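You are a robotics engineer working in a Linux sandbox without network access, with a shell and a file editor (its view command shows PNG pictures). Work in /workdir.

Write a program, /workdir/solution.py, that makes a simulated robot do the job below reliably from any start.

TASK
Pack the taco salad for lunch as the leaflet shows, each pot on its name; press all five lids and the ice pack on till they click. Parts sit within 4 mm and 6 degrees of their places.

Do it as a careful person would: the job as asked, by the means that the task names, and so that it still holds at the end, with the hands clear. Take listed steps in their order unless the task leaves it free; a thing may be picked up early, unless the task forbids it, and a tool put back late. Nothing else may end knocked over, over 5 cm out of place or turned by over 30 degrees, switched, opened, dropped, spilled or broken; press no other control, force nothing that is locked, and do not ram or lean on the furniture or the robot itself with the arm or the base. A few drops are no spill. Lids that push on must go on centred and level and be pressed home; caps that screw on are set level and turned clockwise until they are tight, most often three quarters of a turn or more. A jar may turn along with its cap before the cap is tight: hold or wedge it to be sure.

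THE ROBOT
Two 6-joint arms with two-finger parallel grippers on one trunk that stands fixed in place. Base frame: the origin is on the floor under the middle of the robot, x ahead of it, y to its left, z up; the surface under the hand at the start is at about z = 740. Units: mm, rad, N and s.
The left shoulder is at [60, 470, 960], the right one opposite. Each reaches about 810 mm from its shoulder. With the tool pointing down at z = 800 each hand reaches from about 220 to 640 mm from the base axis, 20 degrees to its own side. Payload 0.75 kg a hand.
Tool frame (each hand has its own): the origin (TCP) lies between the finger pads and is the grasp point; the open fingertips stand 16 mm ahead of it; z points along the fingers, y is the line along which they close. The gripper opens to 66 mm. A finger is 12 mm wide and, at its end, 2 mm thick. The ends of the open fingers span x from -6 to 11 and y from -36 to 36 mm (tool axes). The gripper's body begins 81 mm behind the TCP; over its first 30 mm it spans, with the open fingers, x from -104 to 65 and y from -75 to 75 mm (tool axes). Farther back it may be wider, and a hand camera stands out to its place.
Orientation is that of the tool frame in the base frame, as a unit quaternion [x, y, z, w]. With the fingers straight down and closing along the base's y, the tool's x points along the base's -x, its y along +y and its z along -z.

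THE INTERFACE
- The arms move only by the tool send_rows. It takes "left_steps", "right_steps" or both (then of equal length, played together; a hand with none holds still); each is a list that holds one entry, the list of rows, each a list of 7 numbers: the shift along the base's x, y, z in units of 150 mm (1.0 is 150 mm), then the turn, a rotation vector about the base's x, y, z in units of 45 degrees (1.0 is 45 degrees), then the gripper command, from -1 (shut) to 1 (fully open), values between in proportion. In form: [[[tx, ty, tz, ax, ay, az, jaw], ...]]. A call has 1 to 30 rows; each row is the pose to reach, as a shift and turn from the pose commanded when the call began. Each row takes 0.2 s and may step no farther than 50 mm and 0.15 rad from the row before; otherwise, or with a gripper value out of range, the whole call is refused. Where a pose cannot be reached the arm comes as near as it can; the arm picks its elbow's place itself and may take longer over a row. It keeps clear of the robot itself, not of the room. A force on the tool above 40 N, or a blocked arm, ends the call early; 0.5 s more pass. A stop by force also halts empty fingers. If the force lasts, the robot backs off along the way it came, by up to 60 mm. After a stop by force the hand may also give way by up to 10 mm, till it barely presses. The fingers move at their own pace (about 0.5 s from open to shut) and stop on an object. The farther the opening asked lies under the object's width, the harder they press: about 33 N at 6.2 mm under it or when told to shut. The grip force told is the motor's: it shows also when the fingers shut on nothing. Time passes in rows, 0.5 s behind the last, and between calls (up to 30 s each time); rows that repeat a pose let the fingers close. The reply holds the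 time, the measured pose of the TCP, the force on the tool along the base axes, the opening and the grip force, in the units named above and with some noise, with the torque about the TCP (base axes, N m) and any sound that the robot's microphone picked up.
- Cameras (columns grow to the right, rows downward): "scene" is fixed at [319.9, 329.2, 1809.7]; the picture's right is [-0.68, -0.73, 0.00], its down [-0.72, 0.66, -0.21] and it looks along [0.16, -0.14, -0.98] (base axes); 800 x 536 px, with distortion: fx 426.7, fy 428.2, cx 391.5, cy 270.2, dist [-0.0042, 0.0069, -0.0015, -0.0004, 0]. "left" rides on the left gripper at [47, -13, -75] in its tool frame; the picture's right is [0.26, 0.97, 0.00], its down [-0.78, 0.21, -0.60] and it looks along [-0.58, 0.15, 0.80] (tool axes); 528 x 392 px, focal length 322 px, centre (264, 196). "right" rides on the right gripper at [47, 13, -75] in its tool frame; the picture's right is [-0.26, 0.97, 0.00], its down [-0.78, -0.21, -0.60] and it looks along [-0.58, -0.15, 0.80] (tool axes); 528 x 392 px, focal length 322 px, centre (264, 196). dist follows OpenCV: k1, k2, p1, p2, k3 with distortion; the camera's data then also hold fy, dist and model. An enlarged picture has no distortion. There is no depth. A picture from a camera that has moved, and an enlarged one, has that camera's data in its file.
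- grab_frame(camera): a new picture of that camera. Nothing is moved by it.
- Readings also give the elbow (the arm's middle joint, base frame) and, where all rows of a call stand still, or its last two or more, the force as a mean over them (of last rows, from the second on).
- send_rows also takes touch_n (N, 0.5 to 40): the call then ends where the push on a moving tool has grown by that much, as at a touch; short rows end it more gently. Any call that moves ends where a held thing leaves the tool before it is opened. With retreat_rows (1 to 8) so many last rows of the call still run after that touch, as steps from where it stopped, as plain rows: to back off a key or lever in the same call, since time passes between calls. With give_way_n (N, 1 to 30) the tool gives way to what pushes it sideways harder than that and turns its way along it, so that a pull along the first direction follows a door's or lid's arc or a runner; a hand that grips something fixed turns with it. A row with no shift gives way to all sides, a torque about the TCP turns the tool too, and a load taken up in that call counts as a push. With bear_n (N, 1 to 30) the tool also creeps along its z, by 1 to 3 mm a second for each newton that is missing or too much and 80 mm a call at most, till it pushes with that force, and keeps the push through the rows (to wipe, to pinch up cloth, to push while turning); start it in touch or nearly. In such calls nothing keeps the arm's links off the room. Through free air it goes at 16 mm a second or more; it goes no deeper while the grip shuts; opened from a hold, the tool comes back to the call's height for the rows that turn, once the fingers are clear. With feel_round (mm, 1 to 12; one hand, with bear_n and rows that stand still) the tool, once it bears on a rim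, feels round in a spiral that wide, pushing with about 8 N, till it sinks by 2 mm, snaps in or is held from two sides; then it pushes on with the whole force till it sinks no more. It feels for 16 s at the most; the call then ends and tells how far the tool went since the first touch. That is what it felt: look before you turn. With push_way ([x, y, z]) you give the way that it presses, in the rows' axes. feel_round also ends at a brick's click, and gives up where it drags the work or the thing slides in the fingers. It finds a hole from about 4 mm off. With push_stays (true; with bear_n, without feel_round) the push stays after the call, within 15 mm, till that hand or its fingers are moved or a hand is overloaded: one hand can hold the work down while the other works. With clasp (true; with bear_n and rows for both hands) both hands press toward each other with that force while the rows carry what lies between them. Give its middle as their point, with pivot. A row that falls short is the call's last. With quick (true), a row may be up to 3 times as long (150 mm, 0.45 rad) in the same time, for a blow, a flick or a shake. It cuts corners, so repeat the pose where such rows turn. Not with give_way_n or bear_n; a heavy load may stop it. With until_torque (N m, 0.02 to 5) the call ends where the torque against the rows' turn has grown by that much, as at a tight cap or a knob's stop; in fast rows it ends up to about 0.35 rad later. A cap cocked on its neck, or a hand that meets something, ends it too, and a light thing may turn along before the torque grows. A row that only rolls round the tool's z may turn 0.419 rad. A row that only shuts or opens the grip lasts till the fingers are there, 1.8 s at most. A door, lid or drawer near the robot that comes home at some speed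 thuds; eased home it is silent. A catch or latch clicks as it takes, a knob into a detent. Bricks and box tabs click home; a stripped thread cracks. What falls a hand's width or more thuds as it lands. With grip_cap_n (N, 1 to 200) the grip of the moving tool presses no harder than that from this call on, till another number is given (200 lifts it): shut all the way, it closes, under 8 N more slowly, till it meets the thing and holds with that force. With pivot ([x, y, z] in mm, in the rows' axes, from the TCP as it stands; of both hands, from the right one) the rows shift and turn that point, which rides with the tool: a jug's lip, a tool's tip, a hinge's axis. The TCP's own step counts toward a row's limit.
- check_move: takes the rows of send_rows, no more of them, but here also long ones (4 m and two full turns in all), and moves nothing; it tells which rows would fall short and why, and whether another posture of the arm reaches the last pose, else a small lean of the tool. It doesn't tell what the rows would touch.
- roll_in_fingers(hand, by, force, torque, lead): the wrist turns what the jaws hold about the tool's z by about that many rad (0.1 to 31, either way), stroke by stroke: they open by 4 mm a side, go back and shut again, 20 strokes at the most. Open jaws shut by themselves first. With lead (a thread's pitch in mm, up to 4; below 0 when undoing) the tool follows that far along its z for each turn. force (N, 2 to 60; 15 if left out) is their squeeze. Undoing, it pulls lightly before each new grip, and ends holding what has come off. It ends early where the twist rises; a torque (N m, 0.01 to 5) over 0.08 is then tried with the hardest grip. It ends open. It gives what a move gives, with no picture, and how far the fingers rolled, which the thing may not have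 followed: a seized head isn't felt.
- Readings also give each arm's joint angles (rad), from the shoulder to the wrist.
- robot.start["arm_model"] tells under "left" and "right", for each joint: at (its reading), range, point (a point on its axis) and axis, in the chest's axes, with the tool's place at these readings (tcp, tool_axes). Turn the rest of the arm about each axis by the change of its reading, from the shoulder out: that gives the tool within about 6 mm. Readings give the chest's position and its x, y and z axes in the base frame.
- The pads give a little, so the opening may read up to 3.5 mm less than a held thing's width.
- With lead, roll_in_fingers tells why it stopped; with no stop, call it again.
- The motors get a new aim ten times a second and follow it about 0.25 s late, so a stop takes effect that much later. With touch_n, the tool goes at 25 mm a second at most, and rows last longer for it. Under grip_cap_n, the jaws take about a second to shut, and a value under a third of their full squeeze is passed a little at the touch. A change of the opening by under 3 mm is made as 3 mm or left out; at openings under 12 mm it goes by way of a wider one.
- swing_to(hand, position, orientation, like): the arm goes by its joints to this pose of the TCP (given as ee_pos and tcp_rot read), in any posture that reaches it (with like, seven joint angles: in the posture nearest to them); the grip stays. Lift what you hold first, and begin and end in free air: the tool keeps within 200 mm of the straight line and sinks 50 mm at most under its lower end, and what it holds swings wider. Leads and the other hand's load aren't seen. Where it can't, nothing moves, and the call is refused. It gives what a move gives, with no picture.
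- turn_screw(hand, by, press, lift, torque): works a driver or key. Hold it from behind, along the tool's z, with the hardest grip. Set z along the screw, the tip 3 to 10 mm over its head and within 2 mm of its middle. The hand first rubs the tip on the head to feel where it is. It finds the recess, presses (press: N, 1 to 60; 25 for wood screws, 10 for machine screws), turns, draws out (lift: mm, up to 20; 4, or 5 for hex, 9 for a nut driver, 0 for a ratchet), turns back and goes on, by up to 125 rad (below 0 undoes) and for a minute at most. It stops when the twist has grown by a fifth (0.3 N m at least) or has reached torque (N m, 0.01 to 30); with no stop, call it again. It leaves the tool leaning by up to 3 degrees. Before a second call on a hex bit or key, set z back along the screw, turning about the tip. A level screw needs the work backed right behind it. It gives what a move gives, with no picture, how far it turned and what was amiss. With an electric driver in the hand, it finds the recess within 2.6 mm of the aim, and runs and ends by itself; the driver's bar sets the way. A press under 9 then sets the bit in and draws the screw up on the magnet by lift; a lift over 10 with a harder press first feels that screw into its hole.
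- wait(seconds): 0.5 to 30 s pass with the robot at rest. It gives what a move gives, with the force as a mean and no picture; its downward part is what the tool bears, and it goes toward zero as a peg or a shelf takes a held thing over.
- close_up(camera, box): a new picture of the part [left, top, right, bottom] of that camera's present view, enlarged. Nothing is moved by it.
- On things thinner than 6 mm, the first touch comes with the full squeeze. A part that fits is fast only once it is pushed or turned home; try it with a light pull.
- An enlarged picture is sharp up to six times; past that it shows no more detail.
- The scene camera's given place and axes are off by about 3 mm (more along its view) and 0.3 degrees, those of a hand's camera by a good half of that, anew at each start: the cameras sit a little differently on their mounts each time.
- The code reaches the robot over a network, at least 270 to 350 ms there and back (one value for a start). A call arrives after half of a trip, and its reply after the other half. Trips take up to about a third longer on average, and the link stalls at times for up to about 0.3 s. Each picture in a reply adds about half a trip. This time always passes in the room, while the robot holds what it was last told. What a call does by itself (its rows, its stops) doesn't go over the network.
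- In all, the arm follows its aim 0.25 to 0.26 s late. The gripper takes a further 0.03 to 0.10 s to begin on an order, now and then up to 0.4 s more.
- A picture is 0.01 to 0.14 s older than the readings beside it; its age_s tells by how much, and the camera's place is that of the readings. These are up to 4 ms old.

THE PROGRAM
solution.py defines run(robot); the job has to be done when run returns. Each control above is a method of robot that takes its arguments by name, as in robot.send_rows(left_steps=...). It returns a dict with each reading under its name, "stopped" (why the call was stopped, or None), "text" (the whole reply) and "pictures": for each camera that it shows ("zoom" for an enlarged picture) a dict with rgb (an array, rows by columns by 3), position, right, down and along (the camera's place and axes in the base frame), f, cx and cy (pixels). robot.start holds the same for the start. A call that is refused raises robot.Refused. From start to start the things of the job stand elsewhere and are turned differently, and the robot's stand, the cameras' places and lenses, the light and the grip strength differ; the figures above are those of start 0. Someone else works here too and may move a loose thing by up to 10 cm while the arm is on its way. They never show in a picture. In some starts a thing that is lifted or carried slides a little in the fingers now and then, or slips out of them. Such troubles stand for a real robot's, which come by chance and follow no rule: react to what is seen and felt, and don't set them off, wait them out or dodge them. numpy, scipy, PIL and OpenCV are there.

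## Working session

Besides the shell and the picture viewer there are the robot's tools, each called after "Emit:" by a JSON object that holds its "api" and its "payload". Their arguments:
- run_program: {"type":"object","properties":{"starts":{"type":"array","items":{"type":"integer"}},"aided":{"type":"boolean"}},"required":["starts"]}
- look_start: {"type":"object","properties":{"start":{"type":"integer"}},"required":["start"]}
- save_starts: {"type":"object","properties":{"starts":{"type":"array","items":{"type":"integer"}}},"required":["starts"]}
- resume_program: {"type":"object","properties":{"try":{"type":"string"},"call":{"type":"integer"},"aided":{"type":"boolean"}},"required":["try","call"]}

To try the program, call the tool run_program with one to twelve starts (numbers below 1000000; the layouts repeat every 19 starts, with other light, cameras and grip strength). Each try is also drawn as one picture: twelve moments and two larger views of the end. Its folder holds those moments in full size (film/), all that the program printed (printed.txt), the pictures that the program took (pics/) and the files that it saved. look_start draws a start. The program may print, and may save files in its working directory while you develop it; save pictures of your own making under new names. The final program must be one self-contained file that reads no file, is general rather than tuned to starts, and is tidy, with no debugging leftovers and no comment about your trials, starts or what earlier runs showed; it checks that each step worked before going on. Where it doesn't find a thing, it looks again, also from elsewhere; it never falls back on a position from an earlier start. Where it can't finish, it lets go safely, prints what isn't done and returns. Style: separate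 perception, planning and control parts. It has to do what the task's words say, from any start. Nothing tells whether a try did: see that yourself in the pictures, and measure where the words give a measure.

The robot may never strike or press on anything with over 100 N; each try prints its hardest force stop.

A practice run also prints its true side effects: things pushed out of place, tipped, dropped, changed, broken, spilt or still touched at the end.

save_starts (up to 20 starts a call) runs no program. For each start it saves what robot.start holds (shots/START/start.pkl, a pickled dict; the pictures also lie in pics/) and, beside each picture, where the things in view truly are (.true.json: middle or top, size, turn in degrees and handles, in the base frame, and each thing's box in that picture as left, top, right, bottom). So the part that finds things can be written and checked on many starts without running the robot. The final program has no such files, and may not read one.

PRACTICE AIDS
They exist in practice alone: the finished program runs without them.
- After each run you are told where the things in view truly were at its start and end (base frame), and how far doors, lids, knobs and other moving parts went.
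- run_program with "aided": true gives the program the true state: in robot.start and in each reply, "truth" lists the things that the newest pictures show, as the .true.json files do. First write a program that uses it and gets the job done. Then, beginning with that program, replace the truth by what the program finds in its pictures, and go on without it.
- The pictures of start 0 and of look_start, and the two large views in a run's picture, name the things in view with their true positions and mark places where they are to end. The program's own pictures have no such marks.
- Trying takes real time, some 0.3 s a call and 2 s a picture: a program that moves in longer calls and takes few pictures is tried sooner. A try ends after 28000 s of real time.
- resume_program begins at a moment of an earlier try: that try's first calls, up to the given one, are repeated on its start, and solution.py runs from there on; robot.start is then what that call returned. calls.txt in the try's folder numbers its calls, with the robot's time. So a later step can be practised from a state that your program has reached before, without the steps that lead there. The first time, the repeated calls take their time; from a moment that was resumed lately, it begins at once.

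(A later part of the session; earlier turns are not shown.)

```bash
cd /workdir && cat src/10* src/20* src/30*
```

```text
import itertools
from contextlib import contextmanager
from dataclasses import dataclass, field, replace
from functools import cache, partial

import cv2
import numpy as np
from scipy.linalg import block_diag
from scipy.ndimage import maximum_filter1d
from scipy.spatial.transform import Rotation


class Trouble(Exception):
    """A step went wrong in a way that may be mended by looking again and repeating it."""


# =====================================================================================================
# Geometry. Poses are 4 x 4 matrices, in mm and rad.
# =====================================================================================================

X, Y, Z = np.eye(3)
DEG = np.pi / 180


def turn(vector):
    """The rotation matrix of a rotation vector."""
    return cv2.Rodrigues(np.asarray(vector, float))[0]


def turn_vector(matrix):
    return Rotation.from_matrix(matrix).as_rotvec()


def pose_of(position=(0, 0, 0), rotation=np.eye(3)):
    pose = np.eye(4)
    pose[:3, :3], pose[:3, 3] = rotation, position
    return pose


def flat_pose(position, yaw=0.0):
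    return pose_of(position, turn(Z * yaw))


def spin(yaw):
    return flat_pose((0, 0, 0), yaw)


def inverse(pose):
    return pose_of(-pose[:3, :3].T @ pose[:3, 3], pose[:3, :3].T)


def carry(pose, points):
    return np.asarray(points, float) @ pose[:3, :3].T + pose[:3, 3]


def nudged(pose, step):
    """The pose shifted by step[:3] and turned about its own origin by step[3:], in the outer axes."""
    return pose_of(pose[:3, 3] + step[:3], turn(step[3:]) @ pose[:3, :3])


def step_between(first, second):
    return np.r_[second[:3, 3] - first[:3, 3], turn_vector(second[:3, :3] @ first[:3, :3].T)]


def lever(pose, point):
    """How a step of the pose, in its own axes, moves something that rides on it at this point."""
    rotation = pose[:3, :3]
    return np.block([[rotation, np.cross(rotation.T, point - pose[:3, 3]).T], [np.zeros((3, 3)), rotation]])


def raised(pose, height):
    return pose_of(pose[:3, 3] + Z * height, pose[:3, :3])


def yaw_of(pose):
    return np.arctan2(pose[1, 0] - pose[0, 1], pose[0, 0] + pose[1, 1])


def tilt_of(pose):
    return np.arccos(np.clip(pose[2, 2], -1, 1))


def levelled(pose):
    return flat_pose(pose[:3, 3], yaw_of(pose))


def apart(first, second):
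    """The horizontal distance between two poses."""
    return np.linalg.norm(first[:2, 3] - second[:2, 3])


def unit(vectors):
    return vectors / np.maximum(np.linalg.norm(vectors, axis=-1, keepdims=True), 1e-9)


def wrapped(angle, period=2 * np.pi):
    return (angle + period / 2) % period - period / 2


def angle_about(axis, first, second):
    """The turn about the axis that takes the first vector nearest to the second."""
    return np.arctan2(axis @ np.cross(first, second), first @ second - (axis @ first) * (axis @ second))


def angle_between(first, second):
    return np.arccos(np.clip(unit(first) @ unit(second), -1, 1))


def orthonormal(matrix):
    left, _, right = np.linalg.svd(np.asarray(matrix, float))
    return left @ right


def hand_rotation(heading, lean):
    """Fingers down, closing across the heading and leaning toward it, with the camera behind them."""
    return turn(Z * heading) @ turn(-Y * lean) @ np.diag([-1.0, 1, -1])


def spread_of(sideways, height, tilt, yaw):
    """The covariance of a pose step, from standard deviations in mm and degrees."""
    return np.diag(np.square([sideways, sideways, height, tilt * DEG, tilt * DEG, yaw * DEG]))


def outline(half_x, half_y, radius, z, centre=(0, 0), spacing=4.0):
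    """Points and outward normals round a level rounded rectangle; a circle if all three sizes agree."""
    core = np.array([half_x - radius, half_y - radius])
    points, normals = [], []
    for quarter, signs in enumerate([(1, 1), (-1, 1), (-1, -1), (1, -1)]):
        corner = core * signs
        count = int(round(radius * np.pi / 2 / spacing))
        for angle in (quarter + (np.arange(count) + 0.5) / max(count, 1)) * np.pi / 2:
            normals.append([np.cos(angle), np.sin(angle)])
            points.append(corner + radius * np.array(normals[-1]))
        normal = np.round([np.cos((quarter + 1) * np.pi / 2), np.sin((quarter + 1) * np.pi / 2)])
        length = 2 * core[quarter % 2]
        count = int(round(length / spacing))
        for share in (np.arange(count) + 0.5) / max(count, 1):
            normals.append(normal)
            points.append(corner + radius * normal + share * length * np.array([-normal[1], normal[0]]))
    points = np.array(points) + centre
    return np.c_[points, np.full(len(points), z)], np.c_[normals, np.zeros(len(points))]


# =====================================================================================================
# The parts and the hand: their sizes and the edges that a camera sees of them.
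# A part's frame lies in the middle of its underside, with x along its length.
# =====================================================================================================

TABLE = 740.0
HAND_CAMERA = {
    'left': pose_of([47, -12.6, -75], orthonormal([[0.2569, -0.7759, -0.5761], [0.9664, 0.2061, 0.1534], [0, -0.5962, 0.8028]])),
    'right': pose_of([47, 12.6, -75], orthonormal([[-0.2569, -0.7759, -0.5761], [0.9664, -0.2061, -0.1534], [0, -0.5962, 0.8028]])),
}
FILLINGS = {'MINCE': (-0.59, 0.2, 0.29), 'BEANS': (-0.87, 0.32, -0.2),
            'TOMATO': (-0.62, 0.81, 0.2), 'CHEESE': (-0.06, 0.04, 0.69)}
FINGER_END = np.array([3.5, 0, 16.0])       # the middle between the fingertips, in the tool frame


@dataclass
class Edges:
    """Points on an edge. The sign tells whether the channel rises or falls outward (0: either); with a
    width the edge is a thin line, and the sign tells whether it is light or dark."""
    points: np.ndarray
    outward: np.ndarray
    along: np.ndarray
    channel: str
    sign: int
    contrast: float
    width: float = 0.0

    def where(self, keep):
        return replace(self, points=self.points[keep], outward=self.outward[keep], along=self.along[keep])


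def level_edges(contour, keep, *look):
    points, outward = contour
    keep = np.broadcast_to(keep, len(points))
    return Edges(points[keep], outward[keep], np.cross(Z, outward[keep]), *look)


def straight_edges(start, end, outward, count, *look):
    start, end = np.array(start, float), np.array(end, float)
    points = start + (end - start) * ((np.arange(count) + 0.5) / count)[:, None]
    return Edges(points, np.tile(outward, (count, 1)), np.tile(unit(end - start), (count, 1)), *look)


def facing(contour, eye):
    """The cosine between a wall's outward normal and the way to the eye."""
    return np.sum(unit(eye - contour[0]) * contour[1], 1)


def side_edges(radius, low, high, eye, count, *look):
    """The two sides of an upright cylinder, as the eye sees them."""
    distance = np.hypot(*eye[:2])
    if distance < 1.3 * radius:
        return []
    angles = np.arctan2(eye[1], eye[0]) + np.arccos(radius / distance) * np.array([1, -1])
    return [straight_edges(radius * normal + Z * low, radius * normal + Z * high, normal, count, *look)
            for normal in np.c_[np.cos(angles), np.sin(angles), [0, 0]]]


def rounded_edges(half, height, radius, centre, spacing, eye, *look):
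    """The outline of a box with rounded edges, as the eye sees it."""
    edges = []
    for z, up in ((height - radius, 1), (radius, -1)):
        points, outward = outline(half[0] - radius, half[1] - radius, 0, z, centre, spacing)
        grazing = unit(np.cross(np.cross(Z, outward), eye - points))
        grazing *= np.sign(np.sum(grazing * outward, 1))[:, None]
        edges.append(level_edges((points + radius * grazing, outward), up * grazing[:, 2] > 0, *look))
    return edges


def finger_hulls(opening):
    blade = [[x, y, z] for z, xs, ys in ((16, (-1.5, 8.5), (1, 3)), (-24, (-9.5, 16.5), (1, 18))) for x in xs for y in ys]
    root = [[x, y, z] for z, xs, ys in ((-24, (-9.5, 16.5), (3, 18)), (-50, (-14, 17), (3, 27))) for x in xs for y in ys]
    carriage = [[x, y, z] for x, z in ((22, -38), (21, -55), (-20, -38), (-20, -55), (13, -28)) for y in (7, 65)]
    return [(np.array(hull) + Y * opening / 2) * [1, side, 1] for side in (1, -1) for hull in (blade, root, carriage)]


def hand_boxes(opening):
    """The fingers' carriage, the camera and the body, in the tool frame: half sizes, front face and middle."""
    return [((21, opening / 2 + 42), -34, (0, 0)), ((19, 35), -66, (49, 0)), ((84.5, 75), -81, (-19.5, 0))]


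@cache
def hand_points(opening):
    """Points on the outside of the hand, in the tool frame."""
    blades = [[3.5 + x * (6 + 0.19 * up), side * (opening / 2 + y * (2 + 0.41 * up)), 16 - up]
              for up in np.arange(0, 45, 2.0) for x in (-1, 0, 1) for y in (0, 1) for side in (1, -1)]
    return np.vstack([blades, *(outline(*half, 3, z, middle, 12)[0] for half, z, middle in hand_boxes(opening))])


class Fingers:
    """The open fingers, in the tool frame."""

    def __init__(self, opening):
        self.half = opening / 2

    def edges(self, eye):
        edges = []
        for side in (1, -1):
            y = side * self.half
            edges += [straight_edges([-1.45, y, 16], [8.4, y, 16], -side * Y, 6, 'light', 1, 20),
                      straight_edges([-1.45, y, 16], [-9.85, y, -24], -X - side * Y, 14, 'light', 1, 20),
                      straight_edges([8.4, y + side * 1.3, 16], [16.6, y + side * 18.15, -24], X + Z, 14, 'light', 1, 20)]
        return edges


def outline_distance(points, half, corner):
    """The signed distance from a rounded rectangle, seen from above."""
    beyond = np.abs(points[..., :2]) - half + corner
    return np.linalg.norm(np.maximum(beyond, 0), axis=-1) + np.minimum(beyond.max(-1), 0) - corner


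def box_distance(points, half, corner, height, centre=(0, 0), wall=None):
    """The signed distance from an upright box with rounded corners, or from its wall alone."""
    sideways = outline_distance(points[..., :2] - centre, half, corner)
    if wall:
        sideways = np.abs(sideways + wall / 2) - wall / 2
    above = points[..., 2] - height
    return np.hypot(np.maximum(sideways, 0), np.maximum(above, 0)) + np.minimum(np.maximum(sideways, above), 0)


class Shape:
    """A part, bounded by a rounded box."""
    half = (0.0, 0.0)
    corner = 0.0
    height = 0.0
    turns = (0.0, np.pi)            # the turns about z that leave it looking the same
    colour = None                   # against the table: log brightness, log red / green, log green / blue
    large = False                   # a large part lies flat on the table itself
    least_match = 1.0               # of colour and edges together, out of 2, for it to count as found

    @property
    def face(self):
        """The half sizes, the corner radius and the height of the patch that shows its colour from above."""
        return self.half, self.corner, self.height

    def contour(self, z, inset=0.0, spacing=5.0):
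        return outline(self.half[0] - inset, self.half[1] - inset, max(self.corner - inset, 0), z, spacing=spacing)

    def distance(self, points):
        return box_distance(points, self.half, self.corner, self.height)

    def hulls(self, pose):
        return [carry(pose, np.vstack([self.contour(z, spacing=8)[0] for z in (0, self.height)]))]

    def silhouette(self, eye, *look, spacing=5.0):
        """The outline against the background: the top edge on the far side, the bottom one on the near."""
        top, bottom = self.contour(self.height, spacing=spacing), self.contour(0, spacing=spacing)
        return [level_edges(top, facing(top, eye) < 0, *look), level_edges(bottom, facing(bottom, eye) >= 0, *look)]


class Holder(Shape):
    """The labels read along x."""
    half, corner, height = (95.5, 75.5), 10.5, 2.2
    colour, large = (-0.62, -0.25, -0.44), True
    wells = np.array([[-55, 42], [55, 42], [-55, -42], [55, -42]], float)
    ring_inner, ring_outer, ring_top = 23.5, 26.9, 11.6
    label_half, label_shift, label_z = (21.2, 7.8), 3.0, 2.8
    bar_half, bar_top = (19.0, 5.7), 19.0
    post_x, post_half, cradle_floor, post_top = 22.0, (3.0, 10.5), 30.0, 37.5

    def shows_in_well(self, points, well, eye):
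        """Whether the eye sees these points of a label over the ring round it."""
        over_ring = points + (eye - points) * (self.ring_top - self.label_z) / (eye[2] - self.label_z)
        return np.linalg.norm(over_ring[..., :2] - well, axis=-1) < self.ring_inner - 1

    def edges(self, eye):
        edges = self.silhouette(eye, 'light', 1, 12, spacing=7)
        for well in self.wells:
            label = outline(*self.label_half, 0, self.label_z, well + [0, self.label_shift])
            inner = outline(*[self.ring_inner] * 3, self.ring_top, well, 7)
            outer = outline(*[self.ring_outer] * 3, self.ring_top, well, 7)
            foot = outline(*[self.ring_outer] * 3, self.height, well, 7)
            edges += [level_edges(label, self.shows_in_well(label[0], well, eye), 'light', -1, 25),
                      level_edges(inner, facing(inner, eye) < -0.2, 'light', 1, 4),
                      level_edges(outer, facing(outer, eye) > 0.2, 'light', -1, 4),
                      level_edges(foot, facing(foot, eye) > 0.2, 'light', 1, 4)]
        return edges

    def distance(self, points):
        folded = np.concatenate([np.abs(points[..., :2]), points[..., 2:]], -1)
        return np.min([super().distance(points), box_distance(points, self.bar_half, 0, self.bar_top),
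                       box_distance(folded, self.post_half, 0, self.post_top, (self.post_x, 0)),
                       box_distance(folded, [self.ring_outer] * 2, self.ring_outer, self.ring_top, self.wells[1])], 0)


class TubLid(Shape):
    half, corner, height = (104.0, 84.0), 13.3, 11.1
    colour, large = (-0.43, 0.45, 0.85), True
    frame_half, frame_corner, frame_wall, frame_top = (58.45, 26.65), 7.5, 3.0, 21.2

    def frame(self, z, inset=0.0):
        return outline(self.frame_half[0] - inset, self.frame_half[1] - inset, self.frame_corner - inset, z)

    def edges(self, eye):
        top = self.contour(self.height)
        edges = self.silhouette(eye, 'orange', -1, 15)
        edges.append(level_edges(top, facing(top, eye) > 0.2, 'light', -1, 6))
        for z, sign in ((self.frame_top, -1), (self.height, 1)):
            outer, inner = self.frame(z), self.frame(z, self.frame_wall)
            edges += [level_edges(outer, facing(outer, eye) > 0.2, 'light', sign, 5),
                      level_edges(inner, facing(inner, eye) < -0.2, 'light', -sign, 5)]
        return edges

    def distance(self, points):
        frame = box_distance(points, self.frame_half, self.frame_corner, self.frame_top, wall=self.frame_wall)
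        return np.minimum(super().distance(points), frame)


class FilledTubLid(TubLid):
    """With the ice pack in it, the frame's faint edges are too easily mistaken."""

    def edges(self, eye):
        return self.silhouette(eye, 'orange', -1, 15, spacing=4)


class PotLid(Shape):
    half, corner, height = (26.65, 26.65), 26.65, 11.9
    turns = np.arange(24) * np.pi / 12
    colour = (0.6, -0.2, -0.38)

    def edges(self, eye):
        top, brow, bottom = self.contour(self.height, spacing=2.5), self.contour(self.height, spacing=4), self.contour(0, spacing=3)
        return [level_edges(top, facing(top, eye) < 0.1, 'blue', -1, 15),
                level_edges(brow, facing(brow, eye) >= 0.1, 'blue', -1, 6),
                level_edges(bottom, facing(bottom, eye) > 0.25, 'light', 0, 10)]


class Pot(Shape):
    half, corner, height = (23.0, 23.0), 23.0, 41.6
    turns = PotLid.turns
    face, least_match = ((20.0, 20.0), 20.0, 32.0), 0.75
    wall = 1.4

    def __init__(self, colour):
        self.colour = colour

    def edges(self, eye):
        rim, foot = self.contour(self.height, self.wall / 2, 2.5), self.contour(0.8, spacing=2.5)
        return [level_edges(rim, True, 'blue', 1, 3, self.wall),
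                level_edges(foot, facing(foot, eye) > 0.05, 'blue', -1, 6),
                *side_edges(self.half[0], 3, self.height - 3, eye, 10, 'blue', -1, 6)]


class IcePack(Shape):
    half, corner, height = (55.0, 23.0), 5.0, 22.6
    colour = (0.17, -0.71, -0.69)

    def edges(self, eye):
        return rounded_edges(self.half, self.height, self.corner, (0, 0), 3.25, eye, 'cool', -1, 15)


class Fork(Shape):
    """The tines point along x."""
    half, corner, height = (68.0, 11.0), 2.5, 11.0
    turns = (0.0,)
    colour = (-0.28, -1.29, -0.38)
    face = (68.0, 6.5), 2.5, 7.0
    handle_half, handle_middle = (48.0, 5.5), (-20.0, 0)
    head_half, head_middle, head_top = (20.0, 11.0), (48.0, 0), 2.6
    slots = 45.9                    # where the gaps between the tines begin

    def edges(self, eye):
        look = 'teal', -1, 15
        handle = partial(rounded_edges, self.handle_half, self.height, self.corner, self.handle_middle)
        edges = [edge.where((edge.outward[:, 1] != 0) & (edge.points[:, 0] < 23)) for edge in handle(3.6, eye, *look)]
        edges += [edge.where(edge.outward[:, 0] < 0) for edge in handle(0.7, eye, *look)]
        for side in (1, -1):
            z = self.head_top / 2 if side * eye[1] > self.half[1] else self.head_top
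            corners = np.array([[29.5, 7.2, z], [38, 11, z], [46, 10.85, z], [66, 10.1, z]]) * [1, side, 1]
            edges += [straight_edges(*corners[k:k + 2], side * Y, count, *look) for k, count in enumerate((8, 3, 5))]
        z = self.head_top / 4 if eye[0] > self.slots else self.head_top
        return edges + [straight_edges([self.slots, y - 0.5, z], [self.slots, y + 0.5, z], X, 2, *look) for y in (-6, 0, 6)]

    def distance(self, points):
        return np.minimum(box_distance(points, self.handle_half, 0, self.height, self.handle_middle),
                          box_distance(points, self.head_half, 0, self.head_top, self.head_middle))

    def hulls(self, pose):
        boxes = (self.handle_half, self.handle_middle, self.height), (self.head_half, self.head_middle, self.head_top)
        return [carry(pose, np.vstack([outline(*half, 0, z, middle)[0] for z in (0, top)])) for half, middle, top in boxes]


class Tub(Shape):
    half, corner, height = (100.1, 80.1), 11.8, 89.7
    colour, large = (0.13, -0.29, 0.22), True
    face = (97.0, 77.0), 10.0, 20.0
    wall = 3.2
    ledge = 34.0                    # the height at which the holder rests

    def edges(self, eye):
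        foot = self.contour(0)
        return [level_edges(self.contour(self.height), True, 'blue', -1, 5),
                level_edges(self.contour(self.height, self.wall), True, 'blue', 1, 3),
                level_edges(foot, facing(foot, eye) > 0.1, 'blue', -1, 12)]

    def distance(self, points):
        """Within the wall, what counts is the depth under the rim."""
        distance = box_distance(points, self.half, self.corner, self.height, wall=self.wall)
        return np.where(distance < 0, points[..., 2] - self.height, distance)


class Board(Shape):
    corner, height, large, least_match = 12.0, 7.0, True, 0.75

    def __init__(self, half, colour=None):
        self.half, self.colour = half, colour

    def edges(self, eye):
        look = ('light', 0, 5) if self.colour is None else ('cool', -1, 12)
        return self.silhouette(eye, *look, spacing=8)


class Group(Shape):
    """Parts that may hide one another, and others that may hide them, as (shape, pose in the group's frame)."""

    def __init__(self, members, bystanders=()):
        self.members, self.bystanders = members, list(bystanders)

    def edges(self, eye):
        edges = []
        for index, (shape, pose) in enumerate(self.members):
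            others = self.members[:index] + self.members[index + 1:] + self.bystanders
            for edge in shape.edges(carry(inverse(pose), eye)):
                points = carry(pose, edge.points)
                rays = points[:, None] + unit(eye - points)[:, None] * np.arange(2, 60, 4)[:, None]
                seen = np.ones(len(points), bool)
                for other, place in others:
                    seen &= other.distance(carry(inverse(place), rays)).min(1) > 0
                edges.append(replace(edge, points=points, outward=edge.outward @ pose[:3, :3].T,
                                     along=edge.along @ pose[:3, :3].T).where(seen))
        return edges


# =====================================================================================================
# Perception: pictures, and fitting a part's edges to them
# =====================================================================================================

CHANNELS = {
    'light': lambda r, g, b: (r + g + b) / 3,
    'blue': lambda r, g, b: b,
    'cool': lambda r, g, b: b - 0.8 * r,
    'orange': lambda r, g, b: 400 * (r - g) / (r + g + 20),
    'teal': lambda r, g, b: g - r,
}


class Picture:
    """An undistorted picture with its camera's pose, and the hulls that are known to block its view."""

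    def __init__(self, shot, pose=None):
        self.rgb = np.asarray(shot['rgb'])
        if pose is None:
            pose = pose_of(shot['position'], orthonormal(np.transpose([shot['right'], shot['down'], shot['along']])))
        self.pose = self.told = pose
        self.carrier = self.mount = None
        self.rough = False          # whether it is good for finding things alone, not for refining their poses
        self.focal = shot['f']
        self.centre = np.array([shot['cx'], shot['cy']]) - 0.5
        self.blocked = np.zeros(self.rgb.shape[:2], np.uint8)
        self._channels = {}

    def fix_to(self, carrier):
        """Note the frame on which the camera rides, so that the picture can follow corrections to it."""
        self.carrier, self.mount = carrier, inverse(carrier.pose) @ self.pose
        return self

    def channel(self, name):
        if name not in self._channels:
            smooth = cv2.GaussianBlur(self.rgb.astype(np.float32), (0, 0), 0.7)
            self._channels[name] = CHANNELS[name](*cv2.split(smooth))
        return self._channels[name]

    def project(self, points):
        local = (points - self.pose[:3, 3]) @ self.pose[:3, :3]
        return self.focal * local[..., :2] / np.maximum(local[..., 2:], 2.0) + self.centre

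    def mask_of(self, hulls, margin):
        """The blocked pixels, with those of these hulls (arrays of points) and a margin in mm round them."""
        mask = self.blocked.copy()
        for hull in hulls:
            depth = (hull - self.pose[:3, 3]) @ self.pose[:3, 2]
            if depth.max() > 10:
                polygon = cv2.convexHull(np.clip(self.project(hull), -2e4, 2e4).astype(np.int32))
                cv2.fillConvexPoly(mask, polygon, 1)
                cv2.polylines(mask, [polygon], True, 1, int(2 * margin * self.focal / depth.max()) + 3)
        return mask

    def shows(self, pixels, mask):
        height, width = mask.shape
        inside = np.all((pixels > 2) & (pixels < [width - 3, height - 3]), axis=-1)
        columns, rows = np.moveaxis(np.where(inside[..., None], pixels, 0).astype(int), -1, 0)
        return inside & (mask[rows, columns] == 0)

    def sees(self, points, mask):
        return self.shows(self.project(points), mask) & ((points - self.pose[:3, 3]) @ self.pose[:3, 2] > 20)


def sample(image, pixels):
    pixels = pixels.astype(np.float32)
    return cv2.remap(image, pixels[..., 0], pixels[..., 1], cv2.INTER_LINEAR, borderMode=cv2.BORDER_REPLICATE)


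@dataclass
class Fit:
    """A pose found in a picture, how firmly the edges hold it and which way they still pull it, and how
    many of the edge points sought were found."""
    pose: np.ndarray
    information: np.ndarray = field(default_factory=lambda: np.zeros((6, 6)))
    pull: np.ndarray = field(default_factory=lambda: np.zeros(6))
    found: int = 0
    sought: int = 0

    @property
    def support(self):
        return self.found / max(self.sought, 1)

    @property
    def merit(self):
        return self.found - (self.sought - self.found) / 2

    def evidence(self, expected):
        return self.pull + self.information @ step_between(expected, self.pose)

    def surprise(self, expected, spread):
        """The squared number of standard deviations between this and a pose expected with that covariance."""
        weighted = np.linalg.solve(np.eye(6) + self.information @ spread, self.evidence(expected))
        left = step_between(expected, self.pose) - spread @ weighted
        return weighted @ spread @ weighted + left @ self.information @ left


def edge_responses(picture, shape, pose, mask, offsets):
    """For each visible edge point: the edge's strength at these pixel offsets across it, and how a pose
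    step moves it across."""
    eye = carry(inverse(pose), picture.pose[:3, 3])
    responses, slopes = [np.zeros((0, len(offsets)))], [np.zeros((0, 6))]
    for edges in shape.edges(eye):
        points = carry(pose, edges.points)
        seen = picture.sees(points, mask)
        if not seen.any():
            continue
        points = points[seen]
        pixels = picture.project(points)
        gain = np.stack([picture.project(points + 0.1 * axis) - pixels for axis in (X, Y, Z)], -1) * 10
        along = unit(np.einsum('nij,nj->ni', gain, edges.along[seen] @ pose[:3, :3].T))
        across = along[:, ::-1] * [1, -1]
        outward = np.einsum('ni,nij,nj->n', across, gain, edges.outward[seen] @ pose[:3, :3].T)
        across *= np.where(outward < 0, -1, 1)[:, None]
        slope = np.einsum('ni,nij->nj', across, gain)
        line = pixels[:, None] + offsets[:, None] * across[:, None]
        image = picture.channel(edges.channel)

        def level(shift):
            shifted = line + np.reshape(shift, (-1, 1, 1)) * across[:, None]
            return sum(sample(image, shifted + k * along[:, None]) for k in (-2, -1, 0, 1, 2)) / 5

        if edges.width:
            gap = edges.width * np.linalg.norm(slope, axis=1) / 2 + 1.5
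            sides = level(gap), level(-gap)
            response = level(0.0) - 0.7 * np.maximum(*sides) - 0.3 * np.minimum(*sides)
        else:
            response = level(1.0) - level(-1.0)
        response = response * edges.sign if edges.sign else np.abs(response)
        responses.append(np.where(picture.shows(line, mask), response / edges.contrast, 0))
        slopes.append(np.c_[slope, np.cross(points - pose[:3, 3], slope)])
    return np.vstack(responses), np.vstack(slopes)


def search_step(response, slopes, offsets, start, spread):
    """The pose step that puts most edge points on edges, by a narrowing random search."""
    random = np.random.default_rng(0)
    merit = np.clip(response, 0, None)
    merit = merit / (merit + 1)
    stiffness = np.linalg.inv(spread)
    rows = np.arange(len(merit))
    steps = np.vstack([np.zeros(6), start + random.normal(size=(1500, 6)) @ np.linalg.cholesky(spread).T])
    for slack in (5, 3, 2, 1, 0):
        wide = maximum_filter1d(merit, 2 * slack + 1) + maximum_filter1d(merit, slack | 1)
        wide[:, [0, -1]] = 0
        columns = np.clip(np.rint(steps @ slopes.T - offsets[0]), 0, len(offsets) - 1).astype(int)
        score = wide[rows, columns].mean(1) - 0.004 * np.sum((steps - start) @ stiffness * (steps - start), 1)
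        best = steps[np.argsort(-score)[:25]]
        near = np.linalg.inv(slopes.T @ slopes / len(slopes) / (0.4 * slack + 0.2) ** 2 + 4 * stiffness)
        steps = np.vstack([best, np.repeat(best, 30, 0) + random.normal(size=(750, 6)) @ np.linalg.cholesky(near).T])
    return best[0]


def fit_pose(picture, shape, guess, spread, hulls=(), margin=1.5):
    """Fit the shape's edges to the picture, starting from a guess with this covariance."""
    mask = picture.mask_of(hulls, margin)
    pose = guess
    for reach in (36, 12):
        offsets = np.arange(-reach, reach + 1.0)
        response, slopes = edge_responses(picture, shape, pose, mask, offsets)
        if len(slopes) < 8:
            return Fit(guess)
        pose = nudged(pose, search_step(response, slopes, offsets, step_between(pose, guess), spread))
    stiffness = np.linalg.inv(spread)
    offsets = np.arange(-3.5, 3.6, 0.5)
    for tolerance in (1.5, 1.0, 0.7):
        response, slopes = edge_responses(picture, shape, pose, mask, offsets)
        if len(slopes) < 8:
            return Fit(guess)
        peaks = 1 + np.argmax((response * np.exp(-(offsets / (3 * tolerance)) ** 2))[:, 1:-1], 1)
        before, peak, after = (response[np.arange(len(peaks)), peaks + k] for k in (-1, 0, 1))
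        shifts = offsets[peaks] + 0.5 * np.clip((before - after) / np.minimum(2 * (before + after) - 4 * peak, -1e-6), -1, 1)
        strength = np.where(peak > 0.5, np.minimum(peak, 1.5) / 1.5, 0)
        home, step = step_between(pose, guess), np.zeros(6)
        for _ in range(6):
            misses = shifts - slopes @ step
            weights = strength / (1 + (misses / tolerance) ** 2) ** 2
            information = slopes.T @ (slopes * weights[:, None])
            step = np.linalg.solve(information + stiffness, slopes.T @ (weights * shifts) + stiffness @ home)
        pose = nudged(pose, step)
    return Fit(pose, information, slopes.T @ (weights * shifts) - information @ step,
               int(np.sum((np.abs(misses) < 1.2) & (peak > 0.7))), len(misses))
```

```bash
cd /workdir && cat src/35* src/40*
```

```text
# =====================================================================================================
# Perception: what is known of the poses, and how well
# =====================================================================================================

class Frame:
    """An estimated pose, kept in the frame of the base that it rides on. Its error is a step in its own axes."""

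    def __init__(self, local=None):
        self.local, self.base = local, None

    @property
    def pose(self):
        return self.local if self.base is None else self.base.pose @ self.local

    @property
    def root(self):
        return self if self.base is None else self.base.root

    def rides_on(self, other):
        return self is other or (self.base is not None and self.base.rides_on(other))

    def effect(self, point):
        return lever(self.pose, point)

    def correct(self, step):
        self.local = self.local @ pose_of(step[:3], turn(step[3:]))


class Part(Frame):
    def __init__(self, name, shape):
        super().__init__()
        self.name, self.shape = name, shape
        self.checked = False        # whether it has been seen to sit well on its base

    def distance(self, points):
        return self.shape.distance(carry(inverse(self.pose), points))

    def lies_over(self, shape, pose):
        """Whether the part's middle is within the outline of that shape at that pose."""
        return outline_distance(carry(inverse(pose), self.pose[:3, 3]), shape.half, shape.corner) < 0


class Hand(Frame):
    """Where a hand truly is, from its readings and a model of their error.

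    The parameters: a shift in the base frame, a shift in the tool frame, offsets of the six joints, further
    offsets of the joints that only turn the hand, and a small pose step that holds near this posture alone.
    """
    SPREAD = np.diag(np.square(np.r_[4, 4, 4, 2, 2, 2, np.full(6, 0.6 * DEG), np.array([0.3, 0.5, 0.5, 4, 4, 5]) * DEG,
                                     np.full(3, 0.6), np.full(3, 0.15 * DEG)]))

    def __init__(self, chain):
        super().__init__()
        self.chain = chain
        self.values = np.zeros(len(self.SPREAD))
        self.joints = self.reading = None
        self.seen_at = np.zeros(6)

    def error(self, joints, values=None):
        """The pose step from the read pose of the hand to the true one."""
        values = self.values if values is None else values
        read = self.chain.forward(joints)
        position = self.chain.forward(joints + values[6:12])[:3, 3] + values[:3] + read[:3, :3] @ values[3:6]
        rotation = self.chain.forward(joints + values[6:12] + values[12:18])[:3, :3]
        return step_between(read, pose_of(position, rotation)) + values[18:]

    def take(self, joints, reading):
        self.joints, self.reading = joints, reading
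        self.local = nudged(reading, self.error(joints))

    def effect(self, point):
        error = self.error(self.joints)
        slopes = np.transpose([(self.error(self.joints, self.values + 1e-4 * axis) - error) / 1e-4
                               for axis in np.eye(len(self.values))])
        return lever(pose_of(self.pose[:3, 3]), point) @ slopes

    def correct(self, step):
        self.values = self.values + step
        self.take(self.joints, self.reading)

    def fade(self):
        """Forget of the local pose step as much as the arm has moved since the last call; return the shares kept."""
        kept = np.ones(len(self.values))
        kept[18:] = np.exp(-np.linalg.norm(self.joints - self.seen_at) / 0.8)
        self.seen_at = self.joints
        self.correct(self.values * (kept - 1))
        return kept


class Filter:
    """One Kalman filter for the errors of all frames, so that each picture corrects both hand and part."""

    def __init__(self):
        self.slots, self.spread = {}, np.zeros((0, 0))

    def loosen(self, frame, spread, kept=1.0):
        """Add to a frame's covariance, after scaling down its old error."""
        if frame not in self.slots:
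            self.slots[frame] = slice(len(self.spread), len(self.spread) + len(spread))
            self.spread = np.pad(self.spread, (0, len(spread)))
        slot = self.slots[frame]
        self.spread[slot] *= np.reshape(kept, (-1, 1))
        self.spread[:, slot] *= kept
        self.spread[slot, slot] += spread

    def slopes(self, frame, point):
        """How the errors move something that rides on this frame at this point."""
        slopes = np.zeros((6, len(self.spread)))
        while frame is not None:
            slopes[:, self.slots[frame]] = frame.effect(point)
            frame = frame.base
        return slopes

    def update(self, slopes, information, evidence, noise):
        """Take in a measurement, given in information form and with this further noise."""
        reach = self.spread @ slopes.T
        gain = reach @ np.linalg.inv(np.eye(6) + information @ (slopes @ reach + noise))
        self.spread = self.spread - gain @ information @ reach.T
        self.spread = (self.spread + self.spread.T) / 2
        for frame, slot in self.slots.items():
            if frame.local is not None:
                frame.correct(gain[slot] @ evidence)


# =====================================================================================================
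# Perception: searching the table
# =====================================================================================================

WORK_AREA = np.array([[200.0, -520], [860, 620]])
LOOKING_DOWN = np.array([[0, -1.0, 0], [-1, 0, 0], [0, 0, -1]])
SCAN_SCALE, SEARCH_SCALE = 0.8, 2.4         # mm a pixel
COLOUR_TOLERANCE = np.array([0.25, 0.15, 0.17])


def table_grid(z, scale):
    x, y = np.meshgrid(*(np.arange(high, low, -scale) for low, high in WORK_AREA.T), indexing='ij')
    return np.dstack([x, y, np.full_like(x, z)])


def view_from_above(pictures):
    """Pictures from one place, joined and turned as if the camera had looked straight down.
    Each is laid over those before it, with their exposure."""
    eye, points = pictures[0].pose[:3, 3], table_grid(TABLE, SCAN_SCALE)
    rgb, blocked = np.zeros(points.shape, np.uint8), np.ones(points.shape[:2], np.uint8)
    for picture in pictures:
        shown = picture.sees(points, picture.blocked) & pictures[0].sees(points, pictures[0].blocked)
        colours, overlap = sample(picture.rgb, picture.project(points)), shown & (blocked == 0)
        gain = (rgb[overlap].mean(0) + 1) / (colours[overlap].mean(0) + 1) if overlap.any() else 1
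        rgb[shown], blocked[shown] = np.minimum(colours[shown] * gain, 255), 0
    cy, cx = (WORK_AREA[1] - eye[:2]) / SCAN_SCALE + 0.5
    view = Picture(dict(rgb=rgb, f=(eye[2] - TABLE) / SCAN_SCALE, cx=cx, cy=cy), pose_of(eye, LOOKING_DOWN))
    view.blocked, view.rough = blocked, True
    return view


def scan_table(robot, camera, whole):
    """A sharp view from above of all that this picture shows of the table, made of enlarged pictures."""
    size = np.array(whole.rgb.shape[1::-1])
    grid = table_grid(TABLE, 50)
    grid = grid[whole.sees(grid, whole.blocked)]
    pixels = whole.project(grid)
    zoom = np.median((grid - whole.pose[:3, 3]) @ whole.pose[:3, 2]) / whole.focal / SCAN_SCALE
    tile = size / np.clip(zoom, 1, 5)
    low, span = pixels.min(0), np.maximum(np.ptp(pixels, axis=0) - tile, 0)
    counts = np.ceil(span / (0.94 * tile)).astype(int) + 1
    pictures = [whole]
    for corner in itertools.product(*map(np.linspace, low, low + span, counts)):
        corner = np.minimum(corner, size - tile)
        if np.any(np.all((pixels >= corner) & (pixels <= corner + tile), 1)):
            box = [int(value) for value in np.r_[corner, corner + tile]]
            pictures.append(Picture(robot.close_up(camera=camera, box=box)['pictures']['zoom']))
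            pictures[-1].pose = whole.pose @ inverse(whole.told) @ pictures[-1].told
    return view_from_above(pictures)


def colour_likeness(view, colour):
    """How near each pixel is to this colour, which is given against that of the wooden table."""
    red, green, blue = cv2.split(np.log(cv2.GaussianBlur(view.rgb, (0, 0), 2) + np.float32(12)))
    colours = np.dstack([(red + green + blue) / 3, red - green, green - blue])
    wood = (view.blocked == 0) & np.all((colours > [4.1, 0.05, 0.15]) & (colours < [5.5, 0.45, 0.75]), -1)
    table = np.median(colours[wood][::20], 0) if wood.any() else np.array([4.85, 0.2, 0.4])
    tolerance = COLOUR_TOLERANCE + 0.15 * np.abs(colour)
    return 1 / (1 + np.sum(((colours - table - colour) / tolerance) ** 2, -1, dtype=np.float32) / 4) ** 2


def cross_grain(view):
    """How much each pixel looks like wood whose grain runs across that of the table."""
    wood = (cv2.erode(colour_likeness(view, (-0.1, 0, 0)), np.ones((5, 5))) > 0.2) & (view.blocked == 0)
    slopes = np.dstack(np.gradient(cv2.GaussianBlur(np.log(view.channel('light') + 12), (0, 0), 2))) / 0.008
    gentle = slopes[wood & (np.linalg.norm(slopes, axis=-1) < 2)]
    along = np.linalg.eigh(gentle.T @ gentle)[1][:, 0]
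    return np.minimum(np.abs(slopes @ along), 1) * wood


def likely_poses(view, shape, floor, hulls):
    """The few poses on this floor at which the view looks most like the part, leaving out these hulls.
    A part without a colour of its own is sought by its grain."""
    half, corner, height = shape.face
    points = table_grid(floor + height, SEARCH_SCALE)
    likeness, depth, gap = (cross_grain(view), 80, 16) if shape.colour is None else (colour_likeness(view, shape.colour), 22, 4)
    hidden = 0.6 if isinstance(shape, Board) else 0.0       # a board may well go on under other things
    likeness = np.where(view.sees(points, view.mask_of(hulls, 0)), sample(cv2.blur(likeness, (3, 3)), view.project(points)), hidden)
    reach = int((np.hypot(*half) + 3 * gap) / SEARCH_SCALE)
    patch = np.moveaxis(np.mgrid[reach:-reach - 1:-1, reach:-reach - 1:-1], 0, -1) * SEARCH_SCALE
    yaws = [0.0] if len(shape.turns) > 2 else np.arange(0, np.pi, 5 * DEG)
    scores = []
    for yaw in yaws:
        outside = outline_distance(patch @ turn(Z * yaw)[:2, :2], half, corner)
        inner, outer = (outside < -1) & (outside > -depth), (outside > gap) & (outside < 2.75 * gap)
        scores.append(cv2.filter2D(likeness, -1, inner / inner.sum() - outer / outer.sum(), borderType=cv2.BORDER_CONSTANT))
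    best, poses = np.max(scores, 0), []
    for _ in range(4):
        row, column = np.unravel_index(np.argmax(best), best.shape)
        if best[row, column] > 0.1:
            yaw = yaws[np.argmax([score[row, column] for score in scores])]
            poses.append((best[row, column], flat_pose([*points[row, column, :2], floor], yaw)))
        best[np.linalg.norm(points - points[row, column], axis=-1) < 1.2 * half[0]] = 0
    return poses


def front_edge(view):
    """The x of the table's near edge, or None if the view does not show it."""
    points = table_grid(TABLE, 4)
    points = points[:, np.abs(points[0, :, 1]) < 250]
    seen = view.sees(points, view.blocked)
    wood = seen & (sample(colour_likeness(view, (0, 0, 0)), view.project(points)) > 0.3)
    rows = np.flatnonzero(wood.sum(1) > 0.55 * seen.sum(1))
    shown = len(rows) and rows[-1] + 3 < len(points) and seen[rows[-1] + 3].mean() > 0.5
    return points[rows[-1], 0, 0] if shown else None


def printed(word, width):
    """The word in bold letters, as ink on a label of 160 x 52 pixels."""
    ink = cv2.putText(np.zeros((80, 360), np.uint8), word, (10, 60), cv2.FONT_HERSHEY_SIMPLEX, 2, 255, 8)
    left, top, length, height = cv2.boundingRect(ink)
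    scale = width / length
    warp = np.array([[scale, 0, 80 - scale * (left + length / 2)], [0, scale, 26 - scale * (top + height / 2)]])
    return cv2.GaussianBlur(cv2.warpAffine(ink.astype(np.float32), warp, (160, 52)), (0, 0), 2)


def label_scores(picture, holder):
    """How well each of the holder's labels (rows) reads as each filling's name (columns)."""
    pose = holder.pose
    x, y = np.meshgrid(np.arange(-20, 20, 0.25), np.arange(6.5, -6.5, -0.25))
    scores = np.zeros((4, 4))
    for row, well in enumerate(Holder.wells):
        points = np.dstack([x + well[0], y + well[1] + Holder.label_shift, np.full_like(x, Holder.label_z)])
        shown = holder.shape.shows_in_well(points, well, carry(inverse(pose), picture.pose[:3, 3]))
        shown &= picture.sees(carry(pose, points), picture.blocked)
        if shown.mean() > 0.5:
            light = sample(picture.channel('light'), picture.project(carry(pose, points)))[shown]
            for column, word in enumerate(FILLINGS):
                inks = [np.roll(printed(word, width), shift, 1)[shown] for width in range(136, 157, 4) for shift in (-3, 0, 3)]
                scores[row, column] = max(unit(ink - ink.mean()) @ unit(light.mean() - light) for ink in inks)
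    return scores


def read_names(scores):
    """The name on each of the holder's labels, from their scores in several pictures."""
    means = np.sum(scores, 0) / np.maximum(np.count_nonzero(scores, 0), 1)
    order = max(itertools.permutations(range(4)), key=lambda order: means[range(4), order].sum())
    if np.sort(means[range(4), order])[1] < 0.45:
        raise Trouble('the labels on the holder cannot be read')
    return [list(FILLINGS)[index] for index in order]
```

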